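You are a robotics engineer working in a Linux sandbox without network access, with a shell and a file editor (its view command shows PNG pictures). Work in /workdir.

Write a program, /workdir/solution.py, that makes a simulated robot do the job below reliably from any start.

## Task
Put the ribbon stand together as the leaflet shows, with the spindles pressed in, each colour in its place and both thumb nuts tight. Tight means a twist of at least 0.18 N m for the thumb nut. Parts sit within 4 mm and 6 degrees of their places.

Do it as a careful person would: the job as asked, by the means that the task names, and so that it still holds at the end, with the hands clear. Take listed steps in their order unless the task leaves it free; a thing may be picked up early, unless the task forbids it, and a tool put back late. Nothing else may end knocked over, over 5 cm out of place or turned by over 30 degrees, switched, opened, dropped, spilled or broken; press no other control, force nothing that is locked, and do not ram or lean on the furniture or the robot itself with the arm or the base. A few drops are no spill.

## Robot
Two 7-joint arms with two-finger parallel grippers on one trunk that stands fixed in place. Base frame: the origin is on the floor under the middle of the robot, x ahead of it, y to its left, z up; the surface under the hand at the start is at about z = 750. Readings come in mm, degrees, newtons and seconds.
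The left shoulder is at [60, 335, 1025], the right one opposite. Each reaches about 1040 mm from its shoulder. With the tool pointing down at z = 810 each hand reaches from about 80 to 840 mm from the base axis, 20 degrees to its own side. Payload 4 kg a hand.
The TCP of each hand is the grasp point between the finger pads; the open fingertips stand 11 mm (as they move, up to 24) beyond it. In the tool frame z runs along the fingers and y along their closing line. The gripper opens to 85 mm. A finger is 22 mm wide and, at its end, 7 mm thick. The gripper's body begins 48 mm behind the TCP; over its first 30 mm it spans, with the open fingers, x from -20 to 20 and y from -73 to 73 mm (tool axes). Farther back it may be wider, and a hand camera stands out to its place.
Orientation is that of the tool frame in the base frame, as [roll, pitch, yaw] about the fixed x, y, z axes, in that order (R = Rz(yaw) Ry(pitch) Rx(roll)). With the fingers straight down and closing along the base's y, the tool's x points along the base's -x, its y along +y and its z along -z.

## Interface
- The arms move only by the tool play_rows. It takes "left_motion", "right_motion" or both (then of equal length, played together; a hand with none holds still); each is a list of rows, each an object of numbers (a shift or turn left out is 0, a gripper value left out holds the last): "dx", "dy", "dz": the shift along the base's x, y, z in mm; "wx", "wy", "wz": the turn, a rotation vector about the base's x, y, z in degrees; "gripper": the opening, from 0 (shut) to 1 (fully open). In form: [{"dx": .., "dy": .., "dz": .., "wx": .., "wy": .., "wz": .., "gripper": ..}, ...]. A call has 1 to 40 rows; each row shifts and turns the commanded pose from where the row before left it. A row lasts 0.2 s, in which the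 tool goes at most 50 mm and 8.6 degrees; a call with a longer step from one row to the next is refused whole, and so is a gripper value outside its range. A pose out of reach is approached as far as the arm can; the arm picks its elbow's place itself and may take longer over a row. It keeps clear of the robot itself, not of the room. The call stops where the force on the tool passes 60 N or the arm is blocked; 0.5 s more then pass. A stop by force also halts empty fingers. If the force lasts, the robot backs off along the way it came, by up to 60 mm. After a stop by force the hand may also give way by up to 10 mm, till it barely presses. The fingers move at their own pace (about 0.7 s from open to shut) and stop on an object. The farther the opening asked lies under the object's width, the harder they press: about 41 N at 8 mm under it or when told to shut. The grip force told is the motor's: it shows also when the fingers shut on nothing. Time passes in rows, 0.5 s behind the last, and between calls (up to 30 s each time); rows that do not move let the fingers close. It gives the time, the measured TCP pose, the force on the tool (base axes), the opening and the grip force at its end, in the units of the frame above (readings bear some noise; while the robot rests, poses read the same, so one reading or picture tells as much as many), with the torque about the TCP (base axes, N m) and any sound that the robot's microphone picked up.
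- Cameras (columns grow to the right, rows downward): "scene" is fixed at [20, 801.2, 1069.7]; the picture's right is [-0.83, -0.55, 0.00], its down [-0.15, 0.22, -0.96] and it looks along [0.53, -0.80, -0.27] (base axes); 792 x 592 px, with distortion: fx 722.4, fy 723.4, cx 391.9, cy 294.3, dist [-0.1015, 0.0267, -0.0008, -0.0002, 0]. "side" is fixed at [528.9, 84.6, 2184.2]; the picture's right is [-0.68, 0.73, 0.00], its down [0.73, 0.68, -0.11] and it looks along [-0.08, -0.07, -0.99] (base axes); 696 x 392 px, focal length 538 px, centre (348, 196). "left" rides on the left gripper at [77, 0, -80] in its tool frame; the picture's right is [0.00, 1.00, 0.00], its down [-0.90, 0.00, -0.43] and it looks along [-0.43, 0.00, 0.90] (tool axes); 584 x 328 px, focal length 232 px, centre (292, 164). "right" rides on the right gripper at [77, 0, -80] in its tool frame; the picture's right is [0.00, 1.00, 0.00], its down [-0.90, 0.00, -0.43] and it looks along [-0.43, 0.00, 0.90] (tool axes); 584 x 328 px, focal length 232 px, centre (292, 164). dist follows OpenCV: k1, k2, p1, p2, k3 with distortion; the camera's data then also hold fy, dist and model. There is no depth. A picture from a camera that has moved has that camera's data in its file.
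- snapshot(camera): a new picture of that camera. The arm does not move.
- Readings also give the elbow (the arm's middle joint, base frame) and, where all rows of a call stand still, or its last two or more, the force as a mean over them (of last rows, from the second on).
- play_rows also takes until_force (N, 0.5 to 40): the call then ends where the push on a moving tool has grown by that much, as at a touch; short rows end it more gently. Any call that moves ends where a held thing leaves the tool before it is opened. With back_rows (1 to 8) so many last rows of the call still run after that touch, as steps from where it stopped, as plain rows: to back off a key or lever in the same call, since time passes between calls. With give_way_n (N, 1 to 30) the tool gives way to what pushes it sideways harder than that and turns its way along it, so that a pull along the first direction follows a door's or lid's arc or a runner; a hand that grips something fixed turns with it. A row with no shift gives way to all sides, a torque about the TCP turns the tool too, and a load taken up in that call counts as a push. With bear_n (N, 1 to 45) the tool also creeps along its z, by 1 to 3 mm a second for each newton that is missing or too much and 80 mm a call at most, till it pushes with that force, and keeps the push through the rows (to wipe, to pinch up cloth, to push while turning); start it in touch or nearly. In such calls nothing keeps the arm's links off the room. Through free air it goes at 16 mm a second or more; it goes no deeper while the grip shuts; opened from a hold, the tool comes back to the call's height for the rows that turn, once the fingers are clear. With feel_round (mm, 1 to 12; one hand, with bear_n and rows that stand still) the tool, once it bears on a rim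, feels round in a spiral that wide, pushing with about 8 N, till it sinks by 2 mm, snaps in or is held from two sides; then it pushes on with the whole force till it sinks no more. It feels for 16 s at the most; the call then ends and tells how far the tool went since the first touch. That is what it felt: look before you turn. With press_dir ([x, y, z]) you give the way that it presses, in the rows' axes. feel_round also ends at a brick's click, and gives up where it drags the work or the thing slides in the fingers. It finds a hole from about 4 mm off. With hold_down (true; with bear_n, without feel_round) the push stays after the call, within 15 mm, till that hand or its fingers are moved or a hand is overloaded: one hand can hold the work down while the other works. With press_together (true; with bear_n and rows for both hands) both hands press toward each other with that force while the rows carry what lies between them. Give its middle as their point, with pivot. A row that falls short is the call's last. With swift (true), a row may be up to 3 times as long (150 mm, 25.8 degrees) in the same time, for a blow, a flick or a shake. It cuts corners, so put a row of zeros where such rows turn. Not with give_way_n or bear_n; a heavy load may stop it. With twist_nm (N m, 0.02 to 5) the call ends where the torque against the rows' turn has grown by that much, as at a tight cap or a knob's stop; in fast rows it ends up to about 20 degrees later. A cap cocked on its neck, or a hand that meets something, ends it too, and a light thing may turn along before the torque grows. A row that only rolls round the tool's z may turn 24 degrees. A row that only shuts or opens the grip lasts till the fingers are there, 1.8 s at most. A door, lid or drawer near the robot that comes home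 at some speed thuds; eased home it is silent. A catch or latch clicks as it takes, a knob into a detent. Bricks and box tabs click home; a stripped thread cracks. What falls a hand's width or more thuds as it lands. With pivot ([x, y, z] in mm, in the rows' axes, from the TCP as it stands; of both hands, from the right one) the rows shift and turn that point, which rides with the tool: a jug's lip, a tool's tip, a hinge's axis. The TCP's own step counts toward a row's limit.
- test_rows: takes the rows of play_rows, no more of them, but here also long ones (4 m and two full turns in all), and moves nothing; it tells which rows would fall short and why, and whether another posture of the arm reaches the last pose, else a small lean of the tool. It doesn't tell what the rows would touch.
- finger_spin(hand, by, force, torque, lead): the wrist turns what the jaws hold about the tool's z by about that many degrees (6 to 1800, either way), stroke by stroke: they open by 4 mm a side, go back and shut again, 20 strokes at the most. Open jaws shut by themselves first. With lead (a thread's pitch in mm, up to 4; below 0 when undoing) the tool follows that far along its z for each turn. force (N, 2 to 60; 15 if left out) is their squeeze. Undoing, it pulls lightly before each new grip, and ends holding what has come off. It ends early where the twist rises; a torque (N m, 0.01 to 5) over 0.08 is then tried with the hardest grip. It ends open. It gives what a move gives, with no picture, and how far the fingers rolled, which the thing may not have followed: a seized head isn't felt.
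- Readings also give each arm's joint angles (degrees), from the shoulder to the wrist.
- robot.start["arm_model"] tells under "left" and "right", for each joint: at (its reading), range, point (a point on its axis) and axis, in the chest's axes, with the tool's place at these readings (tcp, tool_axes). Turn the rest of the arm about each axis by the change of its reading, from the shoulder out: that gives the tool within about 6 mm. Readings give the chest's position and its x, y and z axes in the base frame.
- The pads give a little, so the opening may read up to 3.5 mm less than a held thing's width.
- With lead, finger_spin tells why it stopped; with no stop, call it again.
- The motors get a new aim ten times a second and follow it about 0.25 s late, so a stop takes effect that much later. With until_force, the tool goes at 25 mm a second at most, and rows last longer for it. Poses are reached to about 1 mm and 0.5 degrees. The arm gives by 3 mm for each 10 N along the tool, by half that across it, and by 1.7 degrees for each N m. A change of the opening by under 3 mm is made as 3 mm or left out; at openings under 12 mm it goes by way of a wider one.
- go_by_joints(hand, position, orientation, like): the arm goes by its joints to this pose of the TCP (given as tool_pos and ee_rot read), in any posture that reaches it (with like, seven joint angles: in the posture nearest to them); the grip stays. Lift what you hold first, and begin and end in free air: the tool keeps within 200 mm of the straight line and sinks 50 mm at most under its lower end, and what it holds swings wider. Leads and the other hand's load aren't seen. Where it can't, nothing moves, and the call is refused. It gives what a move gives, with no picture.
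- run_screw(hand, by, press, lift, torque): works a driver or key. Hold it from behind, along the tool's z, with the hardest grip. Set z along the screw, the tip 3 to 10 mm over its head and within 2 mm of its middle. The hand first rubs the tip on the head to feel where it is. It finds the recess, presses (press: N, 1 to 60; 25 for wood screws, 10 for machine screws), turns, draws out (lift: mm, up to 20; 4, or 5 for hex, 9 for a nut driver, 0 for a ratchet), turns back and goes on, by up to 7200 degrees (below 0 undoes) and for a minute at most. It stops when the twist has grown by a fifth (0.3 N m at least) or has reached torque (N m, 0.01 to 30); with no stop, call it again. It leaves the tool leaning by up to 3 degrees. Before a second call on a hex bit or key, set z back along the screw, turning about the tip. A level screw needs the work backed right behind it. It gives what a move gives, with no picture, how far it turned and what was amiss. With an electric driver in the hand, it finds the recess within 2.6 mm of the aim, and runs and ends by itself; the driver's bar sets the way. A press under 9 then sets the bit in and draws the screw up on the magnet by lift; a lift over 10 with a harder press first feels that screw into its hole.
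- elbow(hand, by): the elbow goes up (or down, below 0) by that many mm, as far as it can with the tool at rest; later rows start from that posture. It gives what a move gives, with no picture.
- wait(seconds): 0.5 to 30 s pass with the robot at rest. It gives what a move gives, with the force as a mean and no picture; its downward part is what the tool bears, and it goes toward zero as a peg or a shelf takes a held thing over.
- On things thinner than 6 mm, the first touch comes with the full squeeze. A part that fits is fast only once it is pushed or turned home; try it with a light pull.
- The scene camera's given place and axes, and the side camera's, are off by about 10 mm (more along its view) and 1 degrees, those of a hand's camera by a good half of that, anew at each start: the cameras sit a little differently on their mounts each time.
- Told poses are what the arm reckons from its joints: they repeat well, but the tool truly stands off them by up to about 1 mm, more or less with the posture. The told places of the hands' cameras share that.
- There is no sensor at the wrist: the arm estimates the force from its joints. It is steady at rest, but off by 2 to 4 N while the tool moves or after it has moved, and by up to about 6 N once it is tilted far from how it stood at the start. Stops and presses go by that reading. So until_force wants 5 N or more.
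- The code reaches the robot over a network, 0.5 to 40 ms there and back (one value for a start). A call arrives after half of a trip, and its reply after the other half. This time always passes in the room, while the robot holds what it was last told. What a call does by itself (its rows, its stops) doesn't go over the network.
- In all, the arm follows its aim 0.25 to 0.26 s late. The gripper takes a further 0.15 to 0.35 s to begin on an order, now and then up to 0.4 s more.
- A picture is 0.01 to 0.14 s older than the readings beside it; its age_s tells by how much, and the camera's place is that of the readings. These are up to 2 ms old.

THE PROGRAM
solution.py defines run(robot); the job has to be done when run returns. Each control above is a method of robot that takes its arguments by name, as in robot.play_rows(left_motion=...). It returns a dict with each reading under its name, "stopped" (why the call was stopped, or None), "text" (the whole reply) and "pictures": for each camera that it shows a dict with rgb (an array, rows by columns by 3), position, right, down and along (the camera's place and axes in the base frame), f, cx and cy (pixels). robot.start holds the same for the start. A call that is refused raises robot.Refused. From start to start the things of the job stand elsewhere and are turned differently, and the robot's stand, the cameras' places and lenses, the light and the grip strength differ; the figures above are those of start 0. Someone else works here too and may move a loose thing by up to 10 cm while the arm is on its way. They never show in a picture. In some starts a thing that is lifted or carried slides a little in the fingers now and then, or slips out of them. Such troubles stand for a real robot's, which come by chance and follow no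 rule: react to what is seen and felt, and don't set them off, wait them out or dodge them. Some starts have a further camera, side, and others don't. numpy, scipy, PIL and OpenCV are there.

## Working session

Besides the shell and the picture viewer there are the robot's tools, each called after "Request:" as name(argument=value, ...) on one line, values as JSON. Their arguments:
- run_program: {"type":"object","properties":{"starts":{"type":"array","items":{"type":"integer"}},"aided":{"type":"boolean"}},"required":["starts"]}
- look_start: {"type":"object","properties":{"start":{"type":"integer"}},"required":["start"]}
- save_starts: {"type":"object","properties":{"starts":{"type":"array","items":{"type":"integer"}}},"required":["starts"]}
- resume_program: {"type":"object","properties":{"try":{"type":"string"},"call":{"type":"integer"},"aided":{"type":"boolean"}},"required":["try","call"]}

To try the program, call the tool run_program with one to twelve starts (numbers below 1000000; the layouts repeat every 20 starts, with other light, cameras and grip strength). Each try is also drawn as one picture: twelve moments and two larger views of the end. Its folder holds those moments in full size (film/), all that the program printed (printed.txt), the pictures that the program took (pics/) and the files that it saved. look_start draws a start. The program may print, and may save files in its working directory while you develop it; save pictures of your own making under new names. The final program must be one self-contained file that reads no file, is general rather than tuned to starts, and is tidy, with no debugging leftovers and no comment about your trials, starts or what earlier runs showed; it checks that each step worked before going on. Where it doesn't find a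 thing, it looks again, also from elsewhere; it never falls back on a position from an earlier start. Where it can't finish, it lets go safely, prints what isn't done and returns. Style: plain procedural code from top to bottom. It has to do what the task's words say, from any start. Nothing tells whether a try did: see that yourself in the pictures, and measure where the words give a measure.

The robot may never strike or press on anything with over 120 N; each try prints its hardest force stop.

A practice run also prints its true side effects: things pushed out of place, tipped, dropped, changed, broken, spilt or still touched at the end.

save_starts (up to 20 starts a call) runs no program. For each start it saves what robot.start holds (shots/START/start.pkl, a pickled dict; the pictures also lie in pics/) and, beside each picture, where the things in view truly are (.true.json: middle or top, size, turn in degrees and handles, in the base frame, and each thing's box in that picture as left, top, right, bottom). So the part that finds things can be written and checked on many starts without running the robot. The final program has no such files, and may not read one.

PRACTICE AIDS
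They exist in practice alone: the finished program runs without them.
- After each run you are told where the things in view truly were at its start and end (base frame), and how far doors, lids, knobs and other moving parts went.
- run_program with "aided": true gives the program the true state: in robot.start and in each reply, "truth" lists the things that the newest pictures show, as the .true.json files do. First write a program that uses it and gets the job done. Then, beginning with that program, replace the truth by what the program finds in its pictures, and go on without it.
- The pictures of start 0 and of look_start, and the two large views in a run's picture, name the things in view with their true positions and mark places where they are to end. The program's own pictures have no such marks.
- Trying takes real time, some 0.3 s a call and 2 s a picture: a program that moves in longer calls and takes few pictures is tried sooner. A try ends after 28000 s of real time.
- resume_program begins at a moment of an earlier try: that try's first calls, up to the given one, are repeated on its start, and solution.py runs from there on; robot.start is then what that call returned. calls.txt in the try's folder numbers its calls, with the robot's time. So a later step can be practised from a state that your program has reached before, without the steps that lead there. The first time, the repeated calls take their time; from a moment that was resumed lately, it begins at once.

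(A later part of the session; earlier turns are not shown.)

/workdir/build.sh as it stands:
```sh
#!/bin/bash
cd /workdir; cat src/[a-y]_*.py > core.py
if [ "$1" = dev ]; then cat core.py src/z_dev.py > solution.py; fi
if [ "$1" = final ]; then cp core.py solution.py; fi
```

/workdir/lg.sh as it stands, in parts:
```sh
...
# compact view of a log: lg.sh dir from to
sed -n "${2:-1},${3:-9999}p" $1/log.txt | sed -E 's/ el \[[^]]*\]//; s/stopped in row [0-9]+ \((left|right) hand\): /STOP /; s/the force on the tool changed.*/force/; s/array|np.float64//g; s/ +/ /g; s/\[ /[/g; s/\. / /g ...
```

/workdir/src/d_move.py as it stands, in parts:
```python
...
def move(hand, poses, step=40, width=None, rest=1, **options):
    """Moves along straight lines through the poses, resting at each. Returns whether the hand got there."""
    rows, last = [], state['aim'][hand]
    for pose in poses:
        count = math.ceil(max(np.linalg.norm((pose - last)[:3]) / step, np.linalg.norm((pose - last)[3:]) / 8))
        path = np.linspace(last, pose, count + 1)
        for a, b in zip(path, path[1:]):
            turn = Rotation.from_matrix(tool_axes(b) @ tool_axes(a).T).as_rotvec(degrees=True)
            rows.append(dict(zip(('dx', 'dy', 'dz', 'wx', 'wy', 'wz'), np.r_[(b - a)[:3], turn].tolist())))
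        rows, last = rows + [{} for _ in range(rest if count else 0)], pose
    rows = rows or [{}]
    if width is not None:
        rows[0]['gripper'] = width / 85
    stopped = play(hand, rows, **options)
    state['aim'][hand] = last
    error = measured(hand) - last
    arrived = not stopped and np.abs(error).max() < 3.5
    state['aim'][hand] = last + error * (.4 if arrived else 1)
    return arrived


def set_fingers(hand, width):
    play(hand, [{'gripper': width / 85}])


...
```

Request:
run_program(starts=[40,41,51,43,52,44], aided=true)

```text
start 40: the program ran to its end; ended at 149 s after 85 calls; force stops 0; side effects: none; picture: runs/013_start40/film.png
truly, at the start (base frame, mm): ribbon stand base middle [515.0, 0.0, 818.0], turned -90.0 degrees; white ribbon spool middle [462.0, 359.0, 775.0], turned -90.0 degrees; red ribbon spool middle [380.0, -403.0, 764.0], turned -90.0 degrees; pink ribbon spool middle [380.0, 403.0, 764.0], turned -90.0 degrees; yellow ribbon spool middle [484.0, -402.0, 768.0], turned 109.0 degrees; green ribbon spool middle [380.0, 227.0, 768.0], turned -90.0 degrees; purple ribbon spool middle [380.0, -227.0, 768.0], turned -90.0 degrees; black ribbon spool middle [380.0, 315.0, 764.0], turned -90.0 degrees; orange ribbon spool middle [462.0, -271.0, 764.0], turned -90.0 degrees; blue ribbon spool middle [380.0, -315.0, 764.0], turned -90.0 degrees; brown ribbon spool middle [462.0, 271.0, 764.0], turned -90.0 degrees; ribbon guide middle [538.0, -315.0, 774.0], turned -90.0 degrees; top bar middle [362.0, -10.0, 756.0], turned -92.0 degrees; spindle middle [530.0, 405.0, 813.0], turned -90.0 degrees; spindle middle [530.0, 350.0, 813.0], turned -90.0 degrees; spindle middle [530.0, 295.0, 813.0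], turned -90.0 degrees
truly, at the end (base frame, mm): ribbon stand base middle [515.0, 0.0, 818.0], turned -90.0 degrees; white ribbon spool middle [462.0, 359.0, 775.0], turned -90.0 degrees; red ribbon spool middle [380.0, -403.0, 764.0], turned -90.0 degrees; pink ribbon spool middle [380.0, 403.0, 764.0], turned -90.0 degrees; yellow ribbon spool middle [484.0, -402.0, 768.0], turned 109.0 degrees; green ribbon spool middle [380.0, 227.0, 768.0], turned -90.0 degrees; purple ribbon spool middle [380.0, -227.0, 768.0], turned -90.0 degrees; black ribbon spool middle [380.0, 315.0, 764.0], turned -90.0 degrees; orange ribbon spool middle [462.0, -271.0, 764.0], turned -90.0 degrees; blue ribbon spool middle [380.0, -315.0, 764.0], turned -90.0 degrees; brown ribbon spool middle [462.0, 271.0, 764.0], turned -90.0 degrees; ribbon guide middle [538.0, -315.0, 774.0], turned -90.0 degrees; top bar middle [362.0, -10.0, 756.0], turned -92.0 degrees; spindle middle [533.0, 0.0, 817.0], turned -94.0 degrees; spindle middle [533.0, 82.0, 817.0], turned -95.0 degrees; spindle middle [533.0, -82.0, 817.0], turned -94.0 degrees
line 1178, in g
    r = f(*a, **k)
  File "solution.py", line 656, in move
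    stopped = play(hand, rows, **options)
  File "solution.py", line 633, in play
    state['reading'] = state['robot'].play_rows(**{hand + '_motion': rows[i:i + 40]}, **options)
                       ~~~~~~~~~~~~~~~~~~~~~~~~^^^^^^^^^^^^^^^^^^^^^^^^^^^^^^^^^^^^^^^^^^^^^^^^^
           ~~~~~~~~~~~~^^
Refused: 1.0823529411764705 is not a number from 0 to 1

clock 148.5 pictures 23

start 41: the program ran to its end; ended at 170 s after 96 calls; force stops 0; side effects: none; picture: runs/013_start41/film.png
truly, at the start (base frame, mm): ribbon stand base middle [562.0, 48.0, 818.0], turned -164.0 degrees; white ribbon spool middle [462.0, 409.0, 775.0], turned -90.0 degrees; red ribbon spool middle [375.0, -345.0, 764.0], turned -90.0 degrees; pink ribbon spool middle [380.0, 453.0, 764.0], turned -90.0 degrees; yellow ribbon spool middle [457.0, -300.0, 768.0], turned -90.0 degrees; green ribbon spool middle [380.0, 277.0, 768.0], turned -90.0 degrees; purple ribbon spool middle [374.0, -169.0, 768.0], turned -90.0 degrees; black ribbon spool middle [380.0, 365.0, 764.0], turned -90.0 degrees; orange ribbon spool middle [456.0, -212.0, 764.0], turned -90.0 degrees; blue ribbon spool middle [375.0, -257.0, 764.0], turned -90.0 degrees; brown ribbon spool middle [462.0, 321.0, 764.0], turned -90.0 degrees; ribbon guide middle [533.0, -256.0, 774.0], turned -90.0 degrees; top bar middle [375.0, 50.0, 756.0], turned -90.0 degrees; spindle middle [530.0, 455.0, 813.0], turned -90.0 degrees; spindle middle [530.0, 400.0, 813.0], turned -90.0 degrees; spindle middle [530.0, 345.0, 813.0], turned -90.0 degrees
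truly, at the end (base frame, mm): ribbon stand base middle [562.0, 48.0, 818.0], turned -164.0 degrees; white ribbon spool middle [462.0, 409.0, 775.0], turned -90.0 degrees; red ribbon spool middle [375.0, -345.0, 764.0], turned -90.0 degrees; pink ribbon spool middle [380.0, 453.0, 764.0], turned -90.0 degrees; yellow ribbon spool middle [457.0, -300.0, 768.0], turned -90.0 degrees; green ribbon spool middle [380.0, 277.0, 768.0], turned -90.0 degrees; purple ribbon spool middle [374.0, -169.0, 768.0], turned -90.0 degrees; black ribbon spool middle [380.0, 365.0, 764.0], turned -90.0 degrees; orange ribbon spool middle [456.0, -212.0, 764.0], turned -90.0 degrees; blue ribbon spool middle [375.0, -257.0, 764.0], turned -90.0 degrees; brown ribbon spool middle [462.0, 321.0, 764.0], turned -90.0 degrees; ribbon guide middle [533.0, -256.0, 774.0], turned -90.0 degrees; top bar middle [375.0, 50.0, 756.0], turned -90.0 degrees; spindle middle [488.0, 8.0, 817.0], turned -94.0 degrees; spindle middle [646.0, 54.0, 817.0], turned -91.0 degrees; spindle middle [567.0, 31.0, 817.0], turned -90.0 degrees
line 1178, in g
    r = f(*a, **k)
  File "solution.py", line 656, in move
    stopped = play(hand, rows, **options)
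  File "solution.py", line 633, in play
    state['reading'] = state['robot'].play_rows(**{hand + '_motion': rows[i:i + 40]}, **options)
                       ~~~~~~~~~~~~~~~~~~~~~~~~^^^^^^^^^^^^^^^^^^^^^^^^^^^^^^^^^^^^^^^^^^^^^^^^^
           ~~~~~~~~~~~~^^
Refused: 1.0823529411764705 is not a number from 0 to 1

clock 169.2 pictures 29

start 51: the program ran to its end; ended at 169 s after 88 calls; force stops 0; side effects: none; picture: runs/013_start51/film.png
truly, at the start (base frame, mm): ribbon stand base middle [678.0, 13.0, 818.0], turned -177.0 degrees; white ribbon spool middle [562.0, 359.0, 775.0], turned -90.0 degrees; red ribbon spool middle [480.0, -403.0, 764.0], turned -90.0 degrees; pink ribbon spool middle [480.0, 403.0, 764.0], turned -90.0 degrees; yellow ribbon spool middle [562.0, -359.0, 768.0], turned -90.0 degrees; green ribbon spool middle [480.0, 227.0, 768.0], turned -90.0 degrees; purple ribbon spool middle [480.0, -227.0, 768.0], turned -90.0 degrees; black ribbon spool middle [480.0, 315.0, 764.0], turned -90.0 degrees; orange ribbon spool middle [562.0, -271.0, 764.0], turned -90.0 degrees; blue ribbon spool middle [480.0, -315.0, 764.0], turned -90.0 degrees; brown ribbon spool middle [562.0, 271.0, 764.0], turned -90.0 degrees; ribbon guide middle [638.0, -315.0, 774.0], turned -90.0 degrees; top bar middle [461.0, 5.0, 756.0], turned -91.0 degrees; spindle middle [630.0, 405.0, 813.0], turned -90.0 degrees; spindle middle [630.0, 350.0, 813.0], turned -90.0 degrees; spindle middle [630.0, 295.0, 813.0], turned -90.0 degrees
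truly, at the end (base frame, mm): ribbon stand base middle [678.0, 13.0, 818.0], turned -177.0 degrees; white ribbon spool middle [562.0, 359.0, 775.0], turned -90.0 degrees; red ribbon spool middle [480.0, -403.0, 764.0], turned -90.0 degrees; pink ribbon spool middle [480.0, 403.0, 764.0], turned -90.0 degrees; yellow ribbon spool middle [562.0, -359.0, 768.0], turned -90.0 degrees; green ribbon spool middle [480.0, 227.0, 768.0], turned -90.0 degrees; purple ribbon spool middle [480.0, -227.0, 768.0], turned -90.0 degrees; black ribbon spool middle [480.0, 315.0, 764.0], turned -90.0 degrees; orange ribbon spool middle [562.0, -271.0, 764.0], turned -90.0 degrees; blue ribbon spool middle [480.0, -315.0, 764.0], turned -90.0 degrees; brown ribbon spool middle [562.0, 271.0, 764.0], turned -90.0 degrees; ribbon guide middle [638.0, -315.0, 774.0], turned -90.0 degrees; top bar middle [461.0, 5.0, 756.0], turned -91.0 degrees; spindle middle [679.0, -5.0, 817.0], turned -93.0 degrees; spindle middle [761.0, 0.0, 817.0], turned -35.0 degrees; spindle middle [597.0, -9.0, 817.0], turned -95.0 degrees
line 1178, in g
    r = f(*a, **k)
  File "solution.py", line 656, in move
    stopped = play(hand, rows, **options)
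  File "solution.py", line 633, in play
    state['reading'] = state['robot'].play_rows(**{hand + '_motion': rows[i:i + 40]}, **options)
                       ~~~~~~~~~~~~~~~~~~~~~~~~^^^^^^^^^^^^^^^^^^^^^^^^^^^^^^^^^^^^^^^^^^^^^^^^^
           ~~~~~~~~~~~~^^
Refused: 1.0823529411764705 is not a number from 0 to 1

clock 168.1 pictures 23

start 43: the program ran to its end; ended at 146 s after 86 calls; force stops 0; side effects: none; picture: runs/013_start43/film.png
truly, at the start (base frame, mm): ribbon stand base middle [565.0, 0.0, 818.0], turned -90.0 degrees; white ribbon spool middle [532.0, 396.0, 775.0], turned 93.0 degrees; red ribbon spool middle [420.0, -397.0, 764.0], turned -93.0 degrees; pink ribbon spool middle [435.0, 401.0, 764.0], turned -90.0 degrees; yellow ribbon spool middle [519.0, -376.0, 768.0], turned 62.0 degrees; green ribbon spool middle [434.0, 225.0, 768.0], turned -90.0 degrees; purple ribbon spool middle [428.0, -221.0, 768.0], turned -93.0 degrees; black ribbon spool middle [434.0, 313.0, 764.0], turned -90.0 degrees; orange ribbon spool middle [508.0, -269.0, 764.0], turned -93.0 degrees; blue ribbon spool middle [424.0, -309.0, 764.0], turned -93.0 degrees; brown ribbon spool middle [516.0, 269.0, 764.0], turned -90.0 degrees; ribbon guide middle [582.0, -316.0, 774.0], turned -93.0 degrees; top bar middle [410.0, 15.0, 756.0], turned -88.0 degrees; spindle middle [585.0, 402.0, 813.0], turned -90.0 degrees; spindle middle [585.0, 347.0, 813.0], turned -90.0 degrees; spindle middle [584.0, 292.0, 813.0], turned -90.0 degrees
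truly, at the end (base frame, mm): ribbon stand base middle [565.0, 0.0, 818.0], turned -90.0 degrees; white ribbon spool middle [532.0, 396.0, 775.0], turned 93.0 degrees; red ribbon spool middle [420.0, -397.0, 764.0], turned -93.0 degrees; pink ribbon spool middle [435.0, 401.0, 764.0], turned -90.0 degrees; yellow ribbon spool middle [519.0, -376.0, 768.0], turned 62.0 degrees; green ribbon spool middle [434.0, 225.0, 768.0], turned -90.0 degrees; purple ribbon spool middle [428.0, -221.0, 768.0], turned -93.0 degrees; black ribbon spool middle [434.0, 313.0, 764.0], turned -90.0 degrees; orange ribbon spool middle [508.0, -269.0, 764.0], turned -93.0 degrees; blue ribbon spool middle [424.0, -309.0, 764.0], turned -93.0 degrees; brown ribbon spool middle [516.0, 269.0, 764.0], turned -90.0 degrees; ribbon guide middle [582.0, -316.0, 774.0], turned -93.0 degrees; top bar middle [410.0, 15.0, 756.0], turned -88.0 degrees; spindle middle [583.0, -82.0, 817.0], turned -97.0 degrees; spindle middle [583.0, 0.0, 817.0], turned -93.0 degrees; spindle middle [583.0, 82.0, 817.0], turned -95.0 degrees
line 1178, in g
    r = f(*a, **k)
  File "solution.py", line 656, in move
    stopped = play(hand, rows, **options)
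  File "solution.py", line 633, in play
    state['reading'] = state['robot'].play_rows(**{hand + '_motion': rows[i:i + 40]}, **options)
                       ~~~~~~~~~~~~~~~~~~~~~~~~^^^^^^^^^^^^^^^^^^^^^^^^^^^^^^^^^^^^^^^^^^^^^^^^^
           ~~~~~~~~~~~~^^
Refused: 1.0823529411764705 is not a number from 0 to 1

clock 145.3 pictures 23

start 52: the program ran to its end; ended at 149 s after 87 calls; force stops 0; side effects: none; picture: runs/013_start52/film.png
truly, at the start (base frame, mm): ribbon stand base middle [665.0, 150.0, 818.0], turned -90.0 degrees; white ribbon spool middle [612.0, 509.0, 775.0], turned -90.0 degrees; red ribbon spool middle [525.0, -261.0, 764.0], turned -90.0 degrees; pink ribbon spool middle [530.0, 553.0, 764.0], turned -90.0 degrees; yellow ribbon spool middle [603.0, -251.0, 768.0], turned -11.0 degrees; green ribbon spool middle [530.0, 377.0, 768.0], turned -90.0 degrees; purple ribbon spool middle [525.0, -85.0, 768.0], turned -90.0 degrees; black ribbon spool middle [539.0, 481.0, 764.0], turned -87.0 degrees; orange ribbon spool middle [607.0, -129.0, 764.0], turned -90.0 degrees; blue ribbon spool middle [525.0, -173.0, 764.0], turned -90.0 degrees; brown ribbon spool middle [612.0, 421.0, 764.0], turned -90.0 degrees; ribbon guide middle [683.0, -173.0, 774.0], turned -90.0 degrees; top bar middle [519.0, 137.0, 756.0], turned -91.0 degrees; spindle middle [680.0, 555.0, 813.0], turned -90.0 degrees; spindle middle [680.0, 500.0, 813.0], turned -90.0 degrees; spindle middle [680.0, 445.0, 813.0], turned -90.0 degrees
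truly, at the end (base frame, mm): ribbon stand base middle [665.0, 150.0, 818.0], turned -90.0 degrees; white ribbon spool middle [612.0, 509.0, 775.0], turned -90.0 degrees; red ribbon spool middle [525.0, -261.0, 764.0], turned -90.0 degrees; pink ribbon spool middle [530.0, 553.0, 764.0], turned -90.0 degrees; yellow ribbon spool middle [603.0, -251.0, 768.0], turned -11.0 degrees; green ribbon spool middle [530.0, 377.0, 768.0], turned -90.0 degrees; purple ribbon spool middle [525.0, -85.0, 768.0], turned -90.0 degrees; black ribbon spool middle [539.0, 481.0, 764.0], turned -87.0 degrees; orange ribbon spool middle [607.0, -129.0, 764.0], turned -90.0 degrees; blue ribbon spool middle [525.0, -173.0, 764.0], turned -90.0 degrees; brown ribbon spool middle [612.0, 421.0, 764.0], turned -90.0 degrees; ribbon guide middle [683.0, -173.0, 774.0], turned -90.0 degrees; top bar middle [519.0, 137.0, 756.0], turned -91.0 degrees; spindle middle [683.0, 68.0, 817.0], turned -101.0 degrees; spindle middle [683.0, 232.0, 817.0], turned -91.0 degrees; spindle middle [683.0, 150.0, 817.0], turned -93.0 degrees
line 1178, in g
    r = f(*a, **k)
  File "solution.py", line 656, in move
    stopped = play(hand, rows, **options)
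  File "solution.py", line 633, in play
    state['reading'] = state['robot'].play_rows(**{hand + '_motion': rows[i:i + 40]}, **options)
                       ~~~~~~~~~~~~~~~~~~~~~~~~^^^^^^^^^^^^^^^^^^^^^^^^^^^^^^^^^^^^^^^^^^^^^^^^^
           ~~~~~~~~~~~~^^
Refused: 1.0823529411764705 is not a number from 0 to 1

clock 148.9 pictures 23

start 44: the program ran to its end; ended at 150 s after 83 calls; force stops 0; side effects: none; picture: runs/013_start44/film.png
truly, at the start (base frame, mm): ribbon stand base middle [542.0, 127.0, 818.0], turned 1.0 degrees; white ribbon spool middle [419.0, 556.0, 775.0], turned 63.0 degrees; red ribbon spool middle [330.0, -253.0, 764.0], turned -90.0 degrees; pink ribbon spool middle [339.0, 559.0, 764.0], turned -92.0 degrees; yellow ribbon spool middle [430.0, -249.0, 768.0], turned -45.0 degrees; green ribbon spool middle [333.0, 383.0, 768.0], turned -92.0 degrees; purple ribbon spool middle [330.0, -77.0, 768.0], turned -90.0 degrees; black ribbon spool middle [336.0, 471.0, 764.0], turned -92.0 degrees; orange ribbon spool middle [412.0, -121.0, 764.0], turned -90.0 degrees; blue ribbon spool middle [330.0, -165.0, 764.0], turned -90.0 degrees; brown ribbon spool middle [416.0, 424.0, 764.0], turned -92.0 degrees; ribbon guide middle [488.0, -165.0, 774.0], turned -90.0 degrees; top bar middle [321.0, 137.0, 756.0], turned -84.0 degrees; spindle middle [489.0, 555.0, 813.0], turned -92.0 degrees; spindle middle [487.0, 500.0, 813.0], turned -92.0 degrees; spindle middle [485.0, 445.0, 813.0], turned -92.0 degrees
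truly, at the end (base frame, mm): ribbon stand base middle [542.0, 127.0, 818.0], turned 1.0 degrees; white ribbon spool middle [419.0, 556.0, 775.0], turned 63.0 degrees; red ribbon spool middle [330.0, -253.0, 764.0], turned -90.0 degrees; pink ribbon spool middle [339.0, 559.0, 764.0], turned -92.0 degrees; yellow ribbon spool middle [430.0, -249.0, 768.0], turned -45.0 degrees; green ribbon spool middle [333.0, 383.0, 768.0], turned -92.0 degrees; purple ribbon spool middle [330.0, -77.0, 768.0], turned -90.0 degrees; black ribbon spool middle [336.0, 471.0, 764.0], turned -92.0 degrees; orange ribbon spool middle [412.0, -121.0, 764.0], turned -90.0 degrees; blue ribbon spool middle [330.0, -165.0, 764.0], turned -90.0 degrees; brown ribbon spool middle [416.0, 424.0, 764.0], turned -92.0 degrees; ribbon guide middle [488.0, -165.0, 774.0], turned -90.0 degrees; top bar middle [321.0, 137.0, 756.0], turned -84.0 degrees; spindle middle [623.0, 146.0, 817.0], turned -99.0 degrees; spindle middle [541.0, 145.0, 817.0], turned -111.0 degrees; spindle middle [459.0, 144.0, 817.0], turned -91.0 degrees
line 1178, in g
    r = f(*a, **k)
  File "solution.py", line 656, in move
    stopped = play(hand, rows, **options)
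  File "solution.py", line 633, in play
    state['reading'] = state['robot'].play_rows(**{hand + '_motion': rows[i:i + 40]}, **options)
                       ~~~~~~~~~~~~~~~~~~~~~~~~^^^^^^^^^^^^^^^^^^^^^^^^^^^^^^^^^^^^^^^^^^^^^^^^^
           ~~~~~~~~~~~~^^
Refused: 1.0823529411764705 is not a number from 0 to 1

clock 149.6 pictures 23
```

```bash
cd /workdir && sed -i "s|rows\[0\]\['gripper'\] = width / 85|rows[0]['gripper'] = min(1, width / 85)|; s|play(hand, \[{'gripper': width / 85}\])|play(hand, [{'gripper': min(1, width / 85)}])|" src/d_move.py && ./build.sh dev && for d in runs/013_*; do echo $d; grep -E "bear|SEATED|SEARCH|Trace|out of reach" $d/log.txt | sed -E 's/stopped in row.*//; s/ +/ /g' | cut -c1-170; done; sed -n 1,24p runs/013_start51/log.txt | cut -c1-200
```

```text
runs/013_start40
 78.7 bear l 26 {} True [534.8 81.3 835.2 -36.1 0.5 0.1] heard: snap
 84.5 SEATED spindle 1 True q0.66 n109 vs truth [ 0.4 1.6 -0.7] tilt 0
 112.7 bear l 26 {} True [535.6 0.1 832.4 -11.5 0.5 -0.1] heard: snap
 118.3 SEATED spindle 2 True q0.69 n108 vs truth [0.4 1.2 0.1] tilt 0
 142.1 bear l 26 {} True [535.9 -83.3 828.4 -33.3 0.3 0. ] heard: snap
 148.5 SEATED spindle 3 True q0.68 n108 vs truth [0.8 0.7 0.4] tilt 0
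Traceback (most recent call last):
runs/013_start41
 45.5 SEARCH spindle 3
 100.9 bear l 26 {} True [646. 52.5 838.7 -33.6 1.1 -0. ] heard: snap
 106.7 SEATED spindle 1 True q0.59 n108 vs truth [-0.6 -1.4 0.6] tilt 0
 130.2 bear l 26 {} True [567.9 29.5 838.4 -14.8 1.3 -0. ] heard: snap
 136.4 SEATED spindle 2 True q0.71 n108 vs truth [-0.5 -1.4 -0.2] tilt 0
 163.4 bear l 26 {} True [489.5 6.5 834.8 -13.7 1.1 -0. ] heard: snap
 169.2 SEATED spindle 3 True q0.59 n108 vs truth [-0.4 -1.2 -0.5] tilt 0
Traceback (most recent call last):
runs/013_start43
 72.1 bear l 26 {} False [589.4 77.7 848.3 -34. -3.2 0.1] 
 74.6 bear l 32 {} True [590.3 77.5 827.3 -33.9 -3. -0.1] heard: snap
 81.0 SEATED spindle 1 True q0.65 n108 vs truth [ 1.3 -0.1 0.4] tilt 0
 104.6 bear l 26 {} True [585.1 -0.9 847.9 -32.6 0.7 0.2] heard: snap
 110.8 SEATED spindle 2 True q0.64 n108 vs truth [ 1.2 -0.2 -0.1] tilt 0
 139.1 bear l 26 {} True [584. -82.3 848. -22.5 8.9 0. ] heard: snap
 145.3 SEATED spindle 3 True q0.74 n68 vs truth [ 1.3 -0.1 -0.5] tilt 0
Traceback (most recent call last):
runs/013_start44
 84.5 bear l 20 {'feel_round': 4} True [459.6 143.3 848.8 -33.3 -0.7 -0.5] the left tool went since the first touch: [-3.9, 2.3, -14.1] heard: snap 
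 88.9 SEATED spindle 1 True q0.64 n109 vs truth [-0. -1.9 -0.3] tilt 0
 112.6 bear l 26 {} True [542.5 143.9 848.5 10. 0.5 -0.1] heard: snap
 118.9 SEATED spindle 2 True q0.75 n109 vs truth [ 0.9 -1.5 -0.2] tilt 0
 143.4 bear l 26 {} True [624.9 144.2 848.2 -2.7 0.7 0.3] heard: snap
 149.6 SEATED spindle 3 True q0.79 n108 vs truth [ 1. -1.8 0.1] tilt 0
Traceback (most recent call last):
runs/013_start51
 93.0 bear l 20 {'feel_round': 4} False [757.1 1.2 846.6 -24.2 25.2 0.1] the left tool went since the first touch: [0.7, -0.1, -1.1]
 95.5 bear l 26 {} True [758.4 0.6 844.8 -25.2 26.4 0.2] heard: snap
 101.9 SEATED spindle 1 True q0.86 n63 vs truth [-0. 0. -0.4] tilt 0
 129.7 bear l 26 {} True [677.9 -4.9 847.5 -12.5 16.3 0.5] heard: snap
 136.0 SEATED spindle 2 True q0.88 n61 vs truth [ 0.2 0.7 -0.6] tilt 0
 161.9 bear l 26 {} True [599.2 -9.3 841.6 -16.7 1. 0.1] heard: snap
 168.1 SEATED spindle 3 True q0.72 n108 vs truth [ 0.1 0.3 -0.6] tilt 0
Traceback (most recent call last):
runs/013_start52
 77.1 bear l 26 {} True [684.5 232. 844.2 30.7 1.2 -0.1] heard: snap
 83.3 SEATED spindle 1 True q0.83 n108 vs truth [ 0.1 -0.8 -1.1] tilt 0
 110.4 bear l 26 {} True [685.9 149.6 839.9 -0.5 1.7 -0.1] heard: snap
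 116.7 SEATED spindle 2 True q0.73 n110 vs truth [ 0.3 -0.8 -1.1] tilt 0
 142.7 bear l 26 {} True [682.7 67.6 848.3 -23.3 9. 0.1] heard: snap
 148.9 SEATED spindle 3 True q0.83 n64 vs truth [ 0. -0.8 -1. ] tilt 0
Traceback (most recent call last):
```

Request:
run_program(starts=[40,41,51,43,52,44], aided=true)

```text
start 40: the program ran to its end; ended at 926 s after 370 calls; force stops 0; side effects: none; picture: runs/014_start40/film.png
truly, at the start (base frame, mm): ribbon stand base middle [515.0, 0.0, 818.0], turned -90.0 degrees; white ribbon spool middle [462.0, 359.0, 775.0], turned -90.0 degrees; red ribbon spool middle [380.0, -403.0, 764.0], turned -90.0 degrees; pink ribbon spool middle [380.0, 403.0, 764.0], turned -90.0 degrees; yellow ribbon spool middle [484.0, -402.0, 768.0], turned 109.0 degrees; green ribbon spool middle [380.0, 227.0, 768.0], turned -90.0 degrees; purple ribbon spool middle [380.0, -227.0, 768.0], turned -90.0 degrees; black ribbon spool middle [380.0, 315.0, 764.0], turned -90.0 degrees; orange ribbon spool middle [462.0, -271.0, 764.0], turned -90.0 degrees; blue ribbon spool middle [380.0, -315.0, 764.0], turned -90.0 degrees; brown ribbon spool middle [462.0, 271.0, 764.0], turned -90.0 degrees; ribbon guide middle [538.0, -315.0, 774.0], turned -90.0 degrees; top bar middle [362.0, -10.0, 756.0], turned -92.0 degrees; spindle middle [530.0, 405.0, 813.0], turned -90.0 degrees; spindle middle [530.0, 350.0, 813.0], turned -90.0 degrees; spindle middle [530.0, 295.0, 813.0], turned -90.0 degrees
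truly, at the end (base frame, mm): ribbon stand base middle [515.0, 0.0, 818.0], turned -90.0 degrees; white ribbon spool middle [534.0, 82.0, 795.0], turned -114.0 degrees; red ribbon spool middle [533.0, 81.0, 827.0], turned -61.0 degrees; pink ribbon spool middle [534.0, 82.0, 848.0], turned -114.0 degrees; yellow ribbon spool middle [533.0, -1.0, 788.0], turned 116.0 degrees; green ribbon spool middle [534.0, 0.0, 816.0], turned -91.0 degrees; purple ribbon spool middle [533.0, -1.0, 844.0], turned -93.0 degrees; black ribbon spool middle [533.0, -81.0, 785.0], turned -98.0 degrees; orange ribbon spool middle [533.0, -83.0, 806.0], turned -80.0 degrees; blue ribbon spool middle [533.0, -83.0, 827.0], turned -73.0 degrees; brown ribbon spool middle [533.0, -83.0, 848.0], turned -90.0 degrees; ribbon guide middle [473.0, -1.0, 791.0], turned -90.0 degrees; top bar middle [533.0, -1.0, 871.0], turned -90.0 degrees; spindle middle [533.0, 82.0, 817.0], turned -94.0 degrees; spindle middle [533.0, -82.0, 817.0], turned -93.0 degrees; spindle middle [533.0, 0.0, 817.0], turned -87.0 degrees
The ribbon stand is put together.
clock 926.0 pictures 88

start 41: the program ran to its end; ended at 262 s after 168 calls; force stops 0; side effects: none; picture: runs/014_start41/film.png
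truly, at the start (base frame, mm): ribbon stand base middle [562.0, 48.0, 818.0], turned -164.0 degrees; white ribbon spool middle [462.0, 409.0, 775.0], turned -90.0 degrees; red ribbon spool middle [375.0, -345.0, 764.0], turned -90.0 degrees; pink ribbon spool middle [380.0, 453.0, 764.0], turned -90.0 degrees; yellow ribbon spool middle [457.0, -300.0, 768.0], turned -90.0 degrees; green ribbon spool middle [380.0, 277.0, 768.0], turned -90.0 degrees; purple ribbon spool middle [374.0, -169.0, 768.0], turned -90.0 degrees; black ribbon spool middle [380.0, 365.0, 764.0], turned -90.0 degrees; orange ribbon spool middle [456.0, -212.0, 764.0], turned -90.0 degrees; blue ribbon spool middle [375.0, -257.0, 764.0], turned -90.0 degrees; brown ribbon spool middle [462.0, 321.0, 764.0], turned -90.0 degrees; ribbon guide middle [533.0, -256.0, 774.0], turned -90.0 degrees; top bar middle [375.0, 50.0, 756.0], turned -90.0 degrees; spindle middle [530.0, 455.0, 813.0], turned -90.0 degrees; spindle middle [530.0, 400.0, 813.0], turned -90.0 degrees; spindle middle [530.0, 345.0, 813.0], turned -90.0 degrees
truly, at the end (base frame, mm): ribbon stand base middle [562.0, 48.0, 818.0], turned -164.0 degrees; white ribbon spool middle [462.0, 409.0, 775.0], turned -90.0 degrees; red ribbon spool middle [375.0, -345.0, 764.0], turned -90.0 degrees; pink ribbon spool middle [380.0, 453.0, 764.0], turned -90.0 degrees; yellow ribbon spool middle [457.0, -300.0, 768.0], turned -90.0 degrees; green ribbon spool middle [380.0, 277.0, 768.0], turned -90.0 degrees; purple ribbon spool middle [374.0, -169.0, 768.0], turned -90.0 degrees; black ribbon spool middle [380.0, 365.0, 764.0], turned -90.0 degrees; orange ribbon spool middle [456.0, -212.0, 764.0], turned -90.0 degrees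; blue ribbon spool middle [375.0, -257.0, 764.0], turned -90.0 degrees; brown ribbon spool middle [462.0, 321.0, 764.0], turned -90.0 degrees; ribbon guide middle [533.0, -256.0, 774.0], turned -90.0 degrees; top bar middle [375.0, 50.0, 756.0], turned -90.0 degrees; spindle middle [567.0, 31.0, 817.0], turned -96.0 degrees; spindle middle [646.0, 54.0, 817.0], turned -91.0 degrees; spindle middle [488.0, 8.0, 817.0], turned -89.0 degrees
Not done: white, yellow, black, red, green, orange, pink, purple, blue, brown, guide, bar, nut 1, nut 2
clock 262.4 pictures 61

start 51: the program ran to its end; ended at 1315 s after 718 calls; force stops 0; side effects: none; picture: runs/014_start51/film.png
truly, at the start (base frame, mm): ribbon stand base middle [678.0, 13.0, 818.0], turned -177.0 degrees; white ribbon spool middle [562.0, 359.0, 775.0], turned -90.0 degrees; red ribbon spool middle [480.0, -403.0, 764.0], turned -90.0 degrees; pink ribbon spool middle [480.0, 403.0, 764.0], turned -90.0 degrees; yellow ribbon spool middle [562.0, -359.0, 768.0], turned -90.0 degrees; green ribbon spool middle [480.0, 227.0, 768.0], turned -90.0 degrees; purple ribbon spool middle [480.0, -227.0, 768.0], turned -90.0 degrees; black ribbon spool middle [480.0, 315.0, 764.0], turned -90.0 degrees; orange ribbon spool middle [562.0, -271.0, 764.0], turned -90.0 degrees; blue ribbon spool middle [480.0, -315.0, 764.0], turned -90.0 degrees; brown ribbon spool middle [562.0, 271.0, 764.0], turned -90.0 degrees; ribbon guide middle [638.0, -315.0, 774.0], turned -90.0 degrees; top bar middle [461.0, 5.0, 756.0], turned -91.0 degrees; spindle middle [630.0, 405.0, 813.0], turned -90.0 degrees; spindle middle [630.0, 350.0, 813.0], turned -90.0 degrees; spindle middle [630.0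, 295.0, 813.0], turned -90.0 degrees
truly, at the end (base frame, mm): ribbon stand base middle [692.0, 17.0, 818.0], turned 179.0 degrees; white ribbon spool middle [774.0, -2.0, 795.0], turned -99.0 degrees; red ribbon spool middle [773.0, -2.0, 827.0], turned -91.0 degrees; pink ribbon spool middle [774.0, -1.0, 848.0], turned -97.0 degrees; yellow ribbon spool middle [692.0, 0.0, 788.0], turned -92.0 degrees; green ribbon spool middle [692.0, -1.0, 816.0], turned -102.0 degrees; purple ribbon spool middle [691.0, 0.0, 844.0], turned -96.0 degrees; black ribbon spool middle [611.0, 1.0, 785.0], turned -94.0 degrees; orange ribbon spool middle [611.0, 1.0, 806.0], turned -94.0 degrees; blue ribbon spool middle [611.0, 1.0, 827.0], turned -90.0 degrees; brown ribbon spool middle [610.0, 2.0, 848.0], turned -95.0 degrees; ribbon guide middle [693.0, 59.0, 791.0], turned 179.0 degrees; top bar middle [691.0, -1.0, 871.0], turned 179.0 degrees; spindle middle [774.0, -2.0, 817.0], turned -94.0 degrees; spindle middle [692.0, -1.0, 817.0], turned -93.0 degrees; spindle middle [610.0, 1.0, 817.0], turned -99.0 degrees
Not done: nut 1, nut 2
clock 1314.7 pictures 91

start 43: the program ran to its end; ended at 929 s after 364 calls; force stops 0; side effects: none; picture: runs/014_start43/film.png
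truly, at the start (base frame, mm): ribbon stand base middle [565.0, 0.0, 818.0], turned -90.0 degrees; white ribbon spool middle [532.0, 396.0, 775.0], turned 93.0 degrees; red ribbon spool middle [420.0, -397.0, 764.0], turned -93.0 degrees; pink ribbon spool middle [435.0, 401.0, 764.0], turned -90.0 degrees; yellow ribbon spool middle [519.0, -376.0, 768.0], turned 62.0 degrees; green ribbon spool middle [434.0, 225.0, 768.0], turned -90.0 degrees; purple ribbon spool middle [428.0, -221.0, 768.0], turned -93.0 degrees; black ribbon spool middle [434.0, 313.0, 764.0], turned -90.0 degrees; orange ribbon spool middle [508.0, -269.0, 764.0], turned -93.0 degrees; blue ribbon spool middle [424.0, -309.0, 764.0], turned -93.0 degrees; brown ribbon spool middle [516.0, 269.0, 764.0], turned -90.0 degrees; ribbon guide middle [582.0, -316.0, 774.0], turned -93.0 degrees; top bar middle [410.0, 15.0, 756.0], turned -88.0 degrees; spindle middle [585.0, 402.0, 813.0], turned -90.0 degrees; spindle middle [585.0, 347.0, 813.0], turned -90.0 degrees; spindle middle [584.0, 292.0, 813.0], turned -90.0 degrees
truly, at the end (base frame, mm): ribbon stand base middle [565.0, 0.0, 818.0], turned -90.0 degrees; white ribbon spool middle [583.0, 82.0, 795.0], turned 68.0 degrees; red ribbon spool middle [583.0, 81.0, 827.0], turned -60.0 degrees; pink ribbon spool middle [583.0, 81.0, 848.0], turned -110.0 degrees; yellow ribbon spool middle [583.0, 0.0, 788.0], turned 70.0 degrees; green ribbon spool middle [583.0, -1.0, 816.0], turned -91.0 degrees; purple ribbon spool middle [583.0, -1.0, 844.0], turned -93.0 degrees; black ribbon spool middle [584.0, -83.0, 785.0], turned -109.0 degrees; orange ribbon spool middle [583.0, -83.0, 806.0], turned -84.0 degrees; blue ribbon spool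 middle [583.0, -83.0, 827.0], turned -79.0 degrees; brown ribbon spool middle [583.0, -83.0, 848.0], turned -97.0 degrees; ribbon guide middle [523.0, -1.0, 791.0], turned -90.0 degrees; top bar middle [583.0, -1.0, 871.0], turned -90.0 degrees; spindle middle [583.0, 0.0, 817.0], turned -90.0 degrees; spindle middle [583.0, -82.0, 817.0], turned -91.0 degrees; spindle middle [583.0, 82.0, 817.0], turned -95.0 degrees
The ribbon stand is put together.
clock 929.2 pictures 86

start 52: the program ran to its end; ended at 447 s after 239 calls; force stops 0; side effects: none; picture: runs/014_start52/film.png
truly, at the start (base frame, mm): ribbon stand base middle [665.0, 150.0, 818.0], turned -90.0 degrees; white ribbon spool middle [612.0, 509.0, 775.0], turned -90.0 degrees; red ribbon spool middle [525.0, -261.0, 764.0], turned -90.0 degrees; pink ribbon spool middle [530.0, 553.0, 764.0], turned -90.0 degrees; yellow ribbon spool middle [603.0, -251.0, 768.0], turned -11.0 degrees; green ribbon spool middle [530.0, 377.0, 768.0], turned -90.0 degrees; purple ribbon spool middle [525.0, -85.0, 768.0], turned -90.0 degrees; black ribbon spool middle [539.0, 481.0, 764.0], turned -87.0 degrees; orange ribbon spool middle [607.0, -129.0, 764.0], turned -90.0 degrees; blue ribbon spool middle [525.0, -173.0, 764.0], turned -90.0 degrees; brown ribbon spool middle [612.0, 421.0, 764.0], turned -90.0 degrees; ribbon guide middle [683.0, -173.0, 774.0], turned -90.0 degrees; top bar middle [519.0, 137.0, 756.0], turned -91.0 degrees; spindle middle [680.0, 555.0, 813.0], turned -90.0 degrees; spindle middle [680.0, 500.0, 813.0], turned -90.0 degrees; spindle middle [680.0, 445.0, 813.0], turned -90.0 degrees
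truly, at the end (base frame, mm): ribbon stand base middle [665.0, 150.0, 818.0], turned -90.0 degrees; white ribbon spool middle [683.0, 233.0, 795.0], turned -124.0 degrees; red ribbon spool middle [525.0, -261.0, 764.0], turned -90.0 degrees; pink ribbon spool middle [530.0, 553.0, 764.0], turned -90.0 degrees; yellow ribbon spool middle [683.0, 149.0, 788.0], turned -14.0 degrees; green ribbon spool middle [530.0, 377.0, 768.0], turned -90.0 degrees; purple ribbon spool middle [525.0, -85.0, 768.0], turned -90.0 degrees; black ribbon spool middle [683.0, 69.0, 785.0], turned -100.0 degrees; orange ribbon spool middle [607.0, -129.0, 764.0], turned -90.0 degrees; blue ribbon spool middle [525.0, -173.0, 764.0], turned -90.0 degrees; brown ribbon spool middle [612.0, 421.0, 764.0], turned -90.0 degrees; ribbon guide middle [683.0, -173.0, 774.0], turned -90.0 degrees; top bar middle [519.0, 137.0, 756.0], turned -91.0 degrees; spindle middle [683.0, 150.0, 817.0], turned -95.0 degrees; spindle middle [683.0, 232.0, 817.0], turned -91.0 degrees; spindle middle [683.0, 68.0, 817.0], turned -91.0 degrees
Not done: red, green, orange, pink, purple, blue, brown, guide, bar, nut 1, nut 2
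clock 447.1 pictures 73

start 44: the program ran to its end; ended at 502 s after 277 calls; force stops 0; side effects: none; picture: runs/014_start44/film.png
truly, at the start (base frame, mm): ribbon stand base middle [542.0, 127.0, 818.0], turned 1.0 degrees; white ribbon spool middle [419.0, 556.0, 775.0], turned 63.0 degrees; red ribbon spool middle [330.0, -253.0, 764.0], turned -90.0 degrees; pink ribbon spool middle [339.0, 559.0, 764.0], turned -92.0 degrees; yellow ribbon spool middle [430.0, -249.0, 768.0], turned -45.0 degrees; green ribbon spool middle [333.0, 383.0, 768.0], turned -92.0 degrees; purple ribbon spool middle [330.0, -77.0, 768.0], turned -90.0 degrees; black ribbon spool middle [336.0, 471.0, 764.0], turned -92.0 degrees; orange ribbon spool middle [412.0, -121.0, 764.0], turned -90.0 degrees; blue ribbon spool middle [330.0, -165.0, 764.0], turned -90.0 degrees; brown ribbon spool middle [416.0, 424.0, 764.0], turned -92.0 degrees; ribbon guide middle [488.0, -165.0, 774.0], turned -90.0 degrees; top bar middle [321.0, 137.0, 756.0], turned -84.0 degrees; spindle middle [489.0, 555.0, 813.0], turned -92.0 degrees; spindle middle [487.0, 500.0, 813.0], turned -92.0 degrees; spindle middle [485.0, 445.0, 813.0], turned -92.0 degrees
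truly, at the end (base frame, mm): ribbon stand base middle [542.0, 127.0, 818.0], turned 1.0 degrees; white ribbon spool middle [459.0, 145.0, 795.0], turned 63.0 degrees; red ribbon spool middle [458.0, 144.0, 827.0], turned -89.0 degrees; pink ribbon spool middle [339.0, 559.0, 764.0], turned -92.0 degrees; yellow ribbon spool middle [541.0, 145.0, 788.0], turned -48.0 degrees; green ribbon spool middle [542.0, 146.0, 816.0], turned -92.0 degrees; purple ribbon spool middle [330.0, -77.0, 768.0], turned -90.0 degrees; black ribbon spool middle [624.0, 147.0, 785.0], turned -101.0 degrees; orange ribbon spool middle [412.0, -121.0, 764.0], turned -90.0 degrees; blue ribbon spool middle [330.0, -165.0, 764.0], turned -90.0 degrees; brown ribbon spool middle [416.0, 424.0, 764.0], turned -92.0 degrees; ribbon guide middle [488.0, -165.0, 774.0], turned -90.0 degrees; top bar middle [321.0, 137.0, 756.0], turned -84.0 degrees; spindle middle [623.0, 146.0, 817.0], turned -98.0 degrees; spindle middle [541.0, 145.0, 817.0], turned -111.0 degrees; spindle middle [459.0, 144.0, 817.0], turned -92.0 degrees
Not done: orange, pink, purple, blue, brown, guide, bar, nut 1, nut 2
clock 501.9 pictures 81
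```

```bash
cd /workdir && for d in runs/014_start{41,52,44}; do echo $d; grep -E " spot |SEARCH|PLAN" $d/log.txt | tail -14 | sed -E 's/ +/ /g; s/array|np.float64//g' | cut -c1-170; done
```

```text
runs/014_start41
 229.6 spot white True [462. 408.1 754. ] q0.81 q0.81 n132 vs truth [ 0. -0.9 0. ] tilt 0
 229.6 PLAN white {'hand': 'left', 'offset': 0, 'lean': 0, 'take': ([462. , 408.1, 802.6, -5.7, 0. , 0. ]), 'leave': ([645.2, 52.7, 822.8, -9.8, 0. , 0. ]), 'drop': (7.36
 232.3 spot white True [462.3 408. 754. ] q0.84 q0.84 n66 vs truth [ 0.3 -1. 0. ] tilt 0
 234.4 spot white False [462.3 408. 754. ] q0.84 q0.19 n66 vs truth [ 0.3 -1. 0. ] tilt 0
 234.4 SEARCH white
 241.3 spot white True [462.2 408.3 754. ] q0.84 q0.84 n132 vs truth [ 0.2 -0.7 0. ] tilt 0
 241.3 PLAN white {'hand': 'left', 'offset': 0, 'lean': 0, 'take': ([462.2, 408.3, 802.6, -5.7, 0. , 0. ]), 'leave': ([645.2, 52.7, 822.8, -9.8, 0. , 0. ]), 'drop': (7.36
 244.0 spot white True [462.5 407.9 754. ] q0.84 q0.84 n66 vs truth [ 0.5 -1.1 0. ] tilt 0
 246.1 spot white False [462.5 407.9 754. ] q0.84 q0.24 n61 vs truth [ 0.5 -1.1 0. ] tilt 0
 246.1 SEARCH white
 253.2 spot white True [461.9 408. 754. ] q0.85 q0.85 n132 vs truth [-0.1 -1. 0. ] tilt 0
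 253.2 PLAN white {'hand': 'left', 'offset': 0, 'lean': 0, 'take': ([461.9, 408. , 802.6, -5.7, 0. , 0. ]), 'leave': ([645.2, 52.7, 822.8, -9.8, 0. , 0. ]), 'drop': (7.36
 255.8 spot white True [462.1 408. 754. ] q0.84 q0.84 n66 vs truth [ 0.1 -1. 0. ] tilt 0
 258.0 spot white False [462.1 408. 754. ] q0.84 q0.17 n66 vs truth [ 0.1 -1. 0. ] tilt 0
runs/014_start52
 385.1 spot red True [ 525.7 -262.4 754. ] q0.93 q0.93 n240 vs truth [ 0.7 -1.4 0.5] tilt 0
 385.1 PLAN red {'hand': 'left', 'offset': 0, 'lean': 15, 'take': ([ 523.8, -260.1, 781.2, -52.1, 15. , 0. ]), 'leave': ([682.2, 234.5, 842.7, -73.4, 15. , 0. ]), 'drop':
 392.9 spot red True [ 525.1 -262. 754. ] q0.99 q0.99 n120 vs truth [ 0.1 -1. 0.5] tilt 0
 395.5 spot red False [ 525.1 -262. 754. ] q0.99 q0.26 n63 vs truth [ 0.1 -1. 0.5] tilt 0
 395.5 SEARCH red
 407.4 spot red True [ 525.5 -262.5 754. ] q0.93 q0.93 n240 vs truth [ 0.5 -1.5 0.5] tilt 0
 407.4 PLAN red {'hand': 'left', 'offset': 0, 'lean': 15, 'take': ([ 523.6, -260.1, 781.2, -52.1, 15. , 0. ]), 'leave': ([682.2, 234.5, 842.7, -73.4, 15. , 0. ]), 'drop':
 415.3 spot red True [ 525. -261.8 754. ] q0.98 q0.98 n120 vs truth [ 0. -0.8 0.5] tilt 0
 417.8 spot red False [ 525. -261.8 754. ] q0.98 q0.28 n61 vs truth [ 0. -0.8 0.5] tilt 0
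 417.8 SEARCH red
 429.8 spot red True [ 525.6 -262.4 754. ] q0.91 q0.91 n240 vs truth [ 0.6 -1.4 0.5] tilt 0
 429.8 PLAN red {'hand': 'left', 'offset': 0, 'lean': 15, 'take': ([ 523.7, -260. , 781.2, -52.1, 15. , 0. ]), 'leave': ([682.2, 234.5, 842.7, -73.4, 15. , 0. ]), 'drop':
 437.6 spot red True [ 525.3 -261.8 754. ] q0.98 q0.98 n120 vs truth [ 0.3 -0.8 0.5] tilt 0
 440.2 spot red False [ 525.3 -261.8 754. ] q0.98 q0.27 n61 vs truth [ 0.3 -0.8 0.5] tilt 0
runs/014_start44
 442.4 spot orange True [ 412.6 -121.2 754. ] q0.97 q0.97 n240 vs truth [ 0.6 -0.2 0.5] tilt 0
 442.4 PLAN orange {'hand': 'left', 'offset': 0, 'lean': 0, 'take': ([ 412.6, -121.2, 781.6, -36.3, 0. , 0. ]), 'leave': ([624.1, 144.8, 823.7, -34.6, 0. , 0. ]), 'drop':
 450.2 spot orange True [ 411.5 -122.9 754. ] q0.91 q0.91 n120 vs truth [-0.5 -1.9 0.5] tilt 0
 452.5 spot orange False [ 411.5 -122.9 754. ] q0.91 q0.23 n58 vs truth [-0.5 -1.9 0.5] tilt 0
 452.5 SEARCH orange
 464.1 spot orange True [ 412.8 -121.5 754. ] q0.98 q0.98 n240 vs truth [ 0.8 -0.5 0.5] tilt 0
 464.1 PLAN orange {'hand': 'left', 'offset': 0, 'lean': 0, 'take': ([ 412.8, -121.5, 781.6, -36.3, 0. , 0. ]), 'leave': ([624.1, 144.8, 823.7, -34.6, 0. , 0. ]), 'drop':
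 471.9 spot orange True [ 411.5 -122.8 754. ] q0.93 q0.93 n120 vs truth [-0.5 -1.8 0.5] tilt 0
 474.2 spot orange False [ 411.5 -122.8 754. ] q0.93 q0.25 n66 vs truth [-0.5 -1.8 0.5] tilt 0
 474.2 SEARCH orange
 485.7 spot orange True [ 412.6 -121.2 754. ] q0.98 q0.98 n240 vs truth [ 0.6 -0.2 0.5] tilt 0
 485.7 PLAN orange {'hand': 'left', 'offset': 0, 'lean': 0, 'take': ([ 412.6, -121.2, 781.6, -36.3, 0. , 0. ]), 'leave': ([624.1, 144.8, 823.7, -34.6, 0. , 0. ]), 'drop':
 493.5 spot orange True [ 411.4 -122.6 754. ] q0.92 q0.92 n120 vs truth [-0.6 -1.6 0.5] tilt 0
 495.9 spot orange False [ 411.4 -122.6 754. ] q0.92 q0.33 n43 vs truth [-0.6 -1.6 0.5] tilt 0
```

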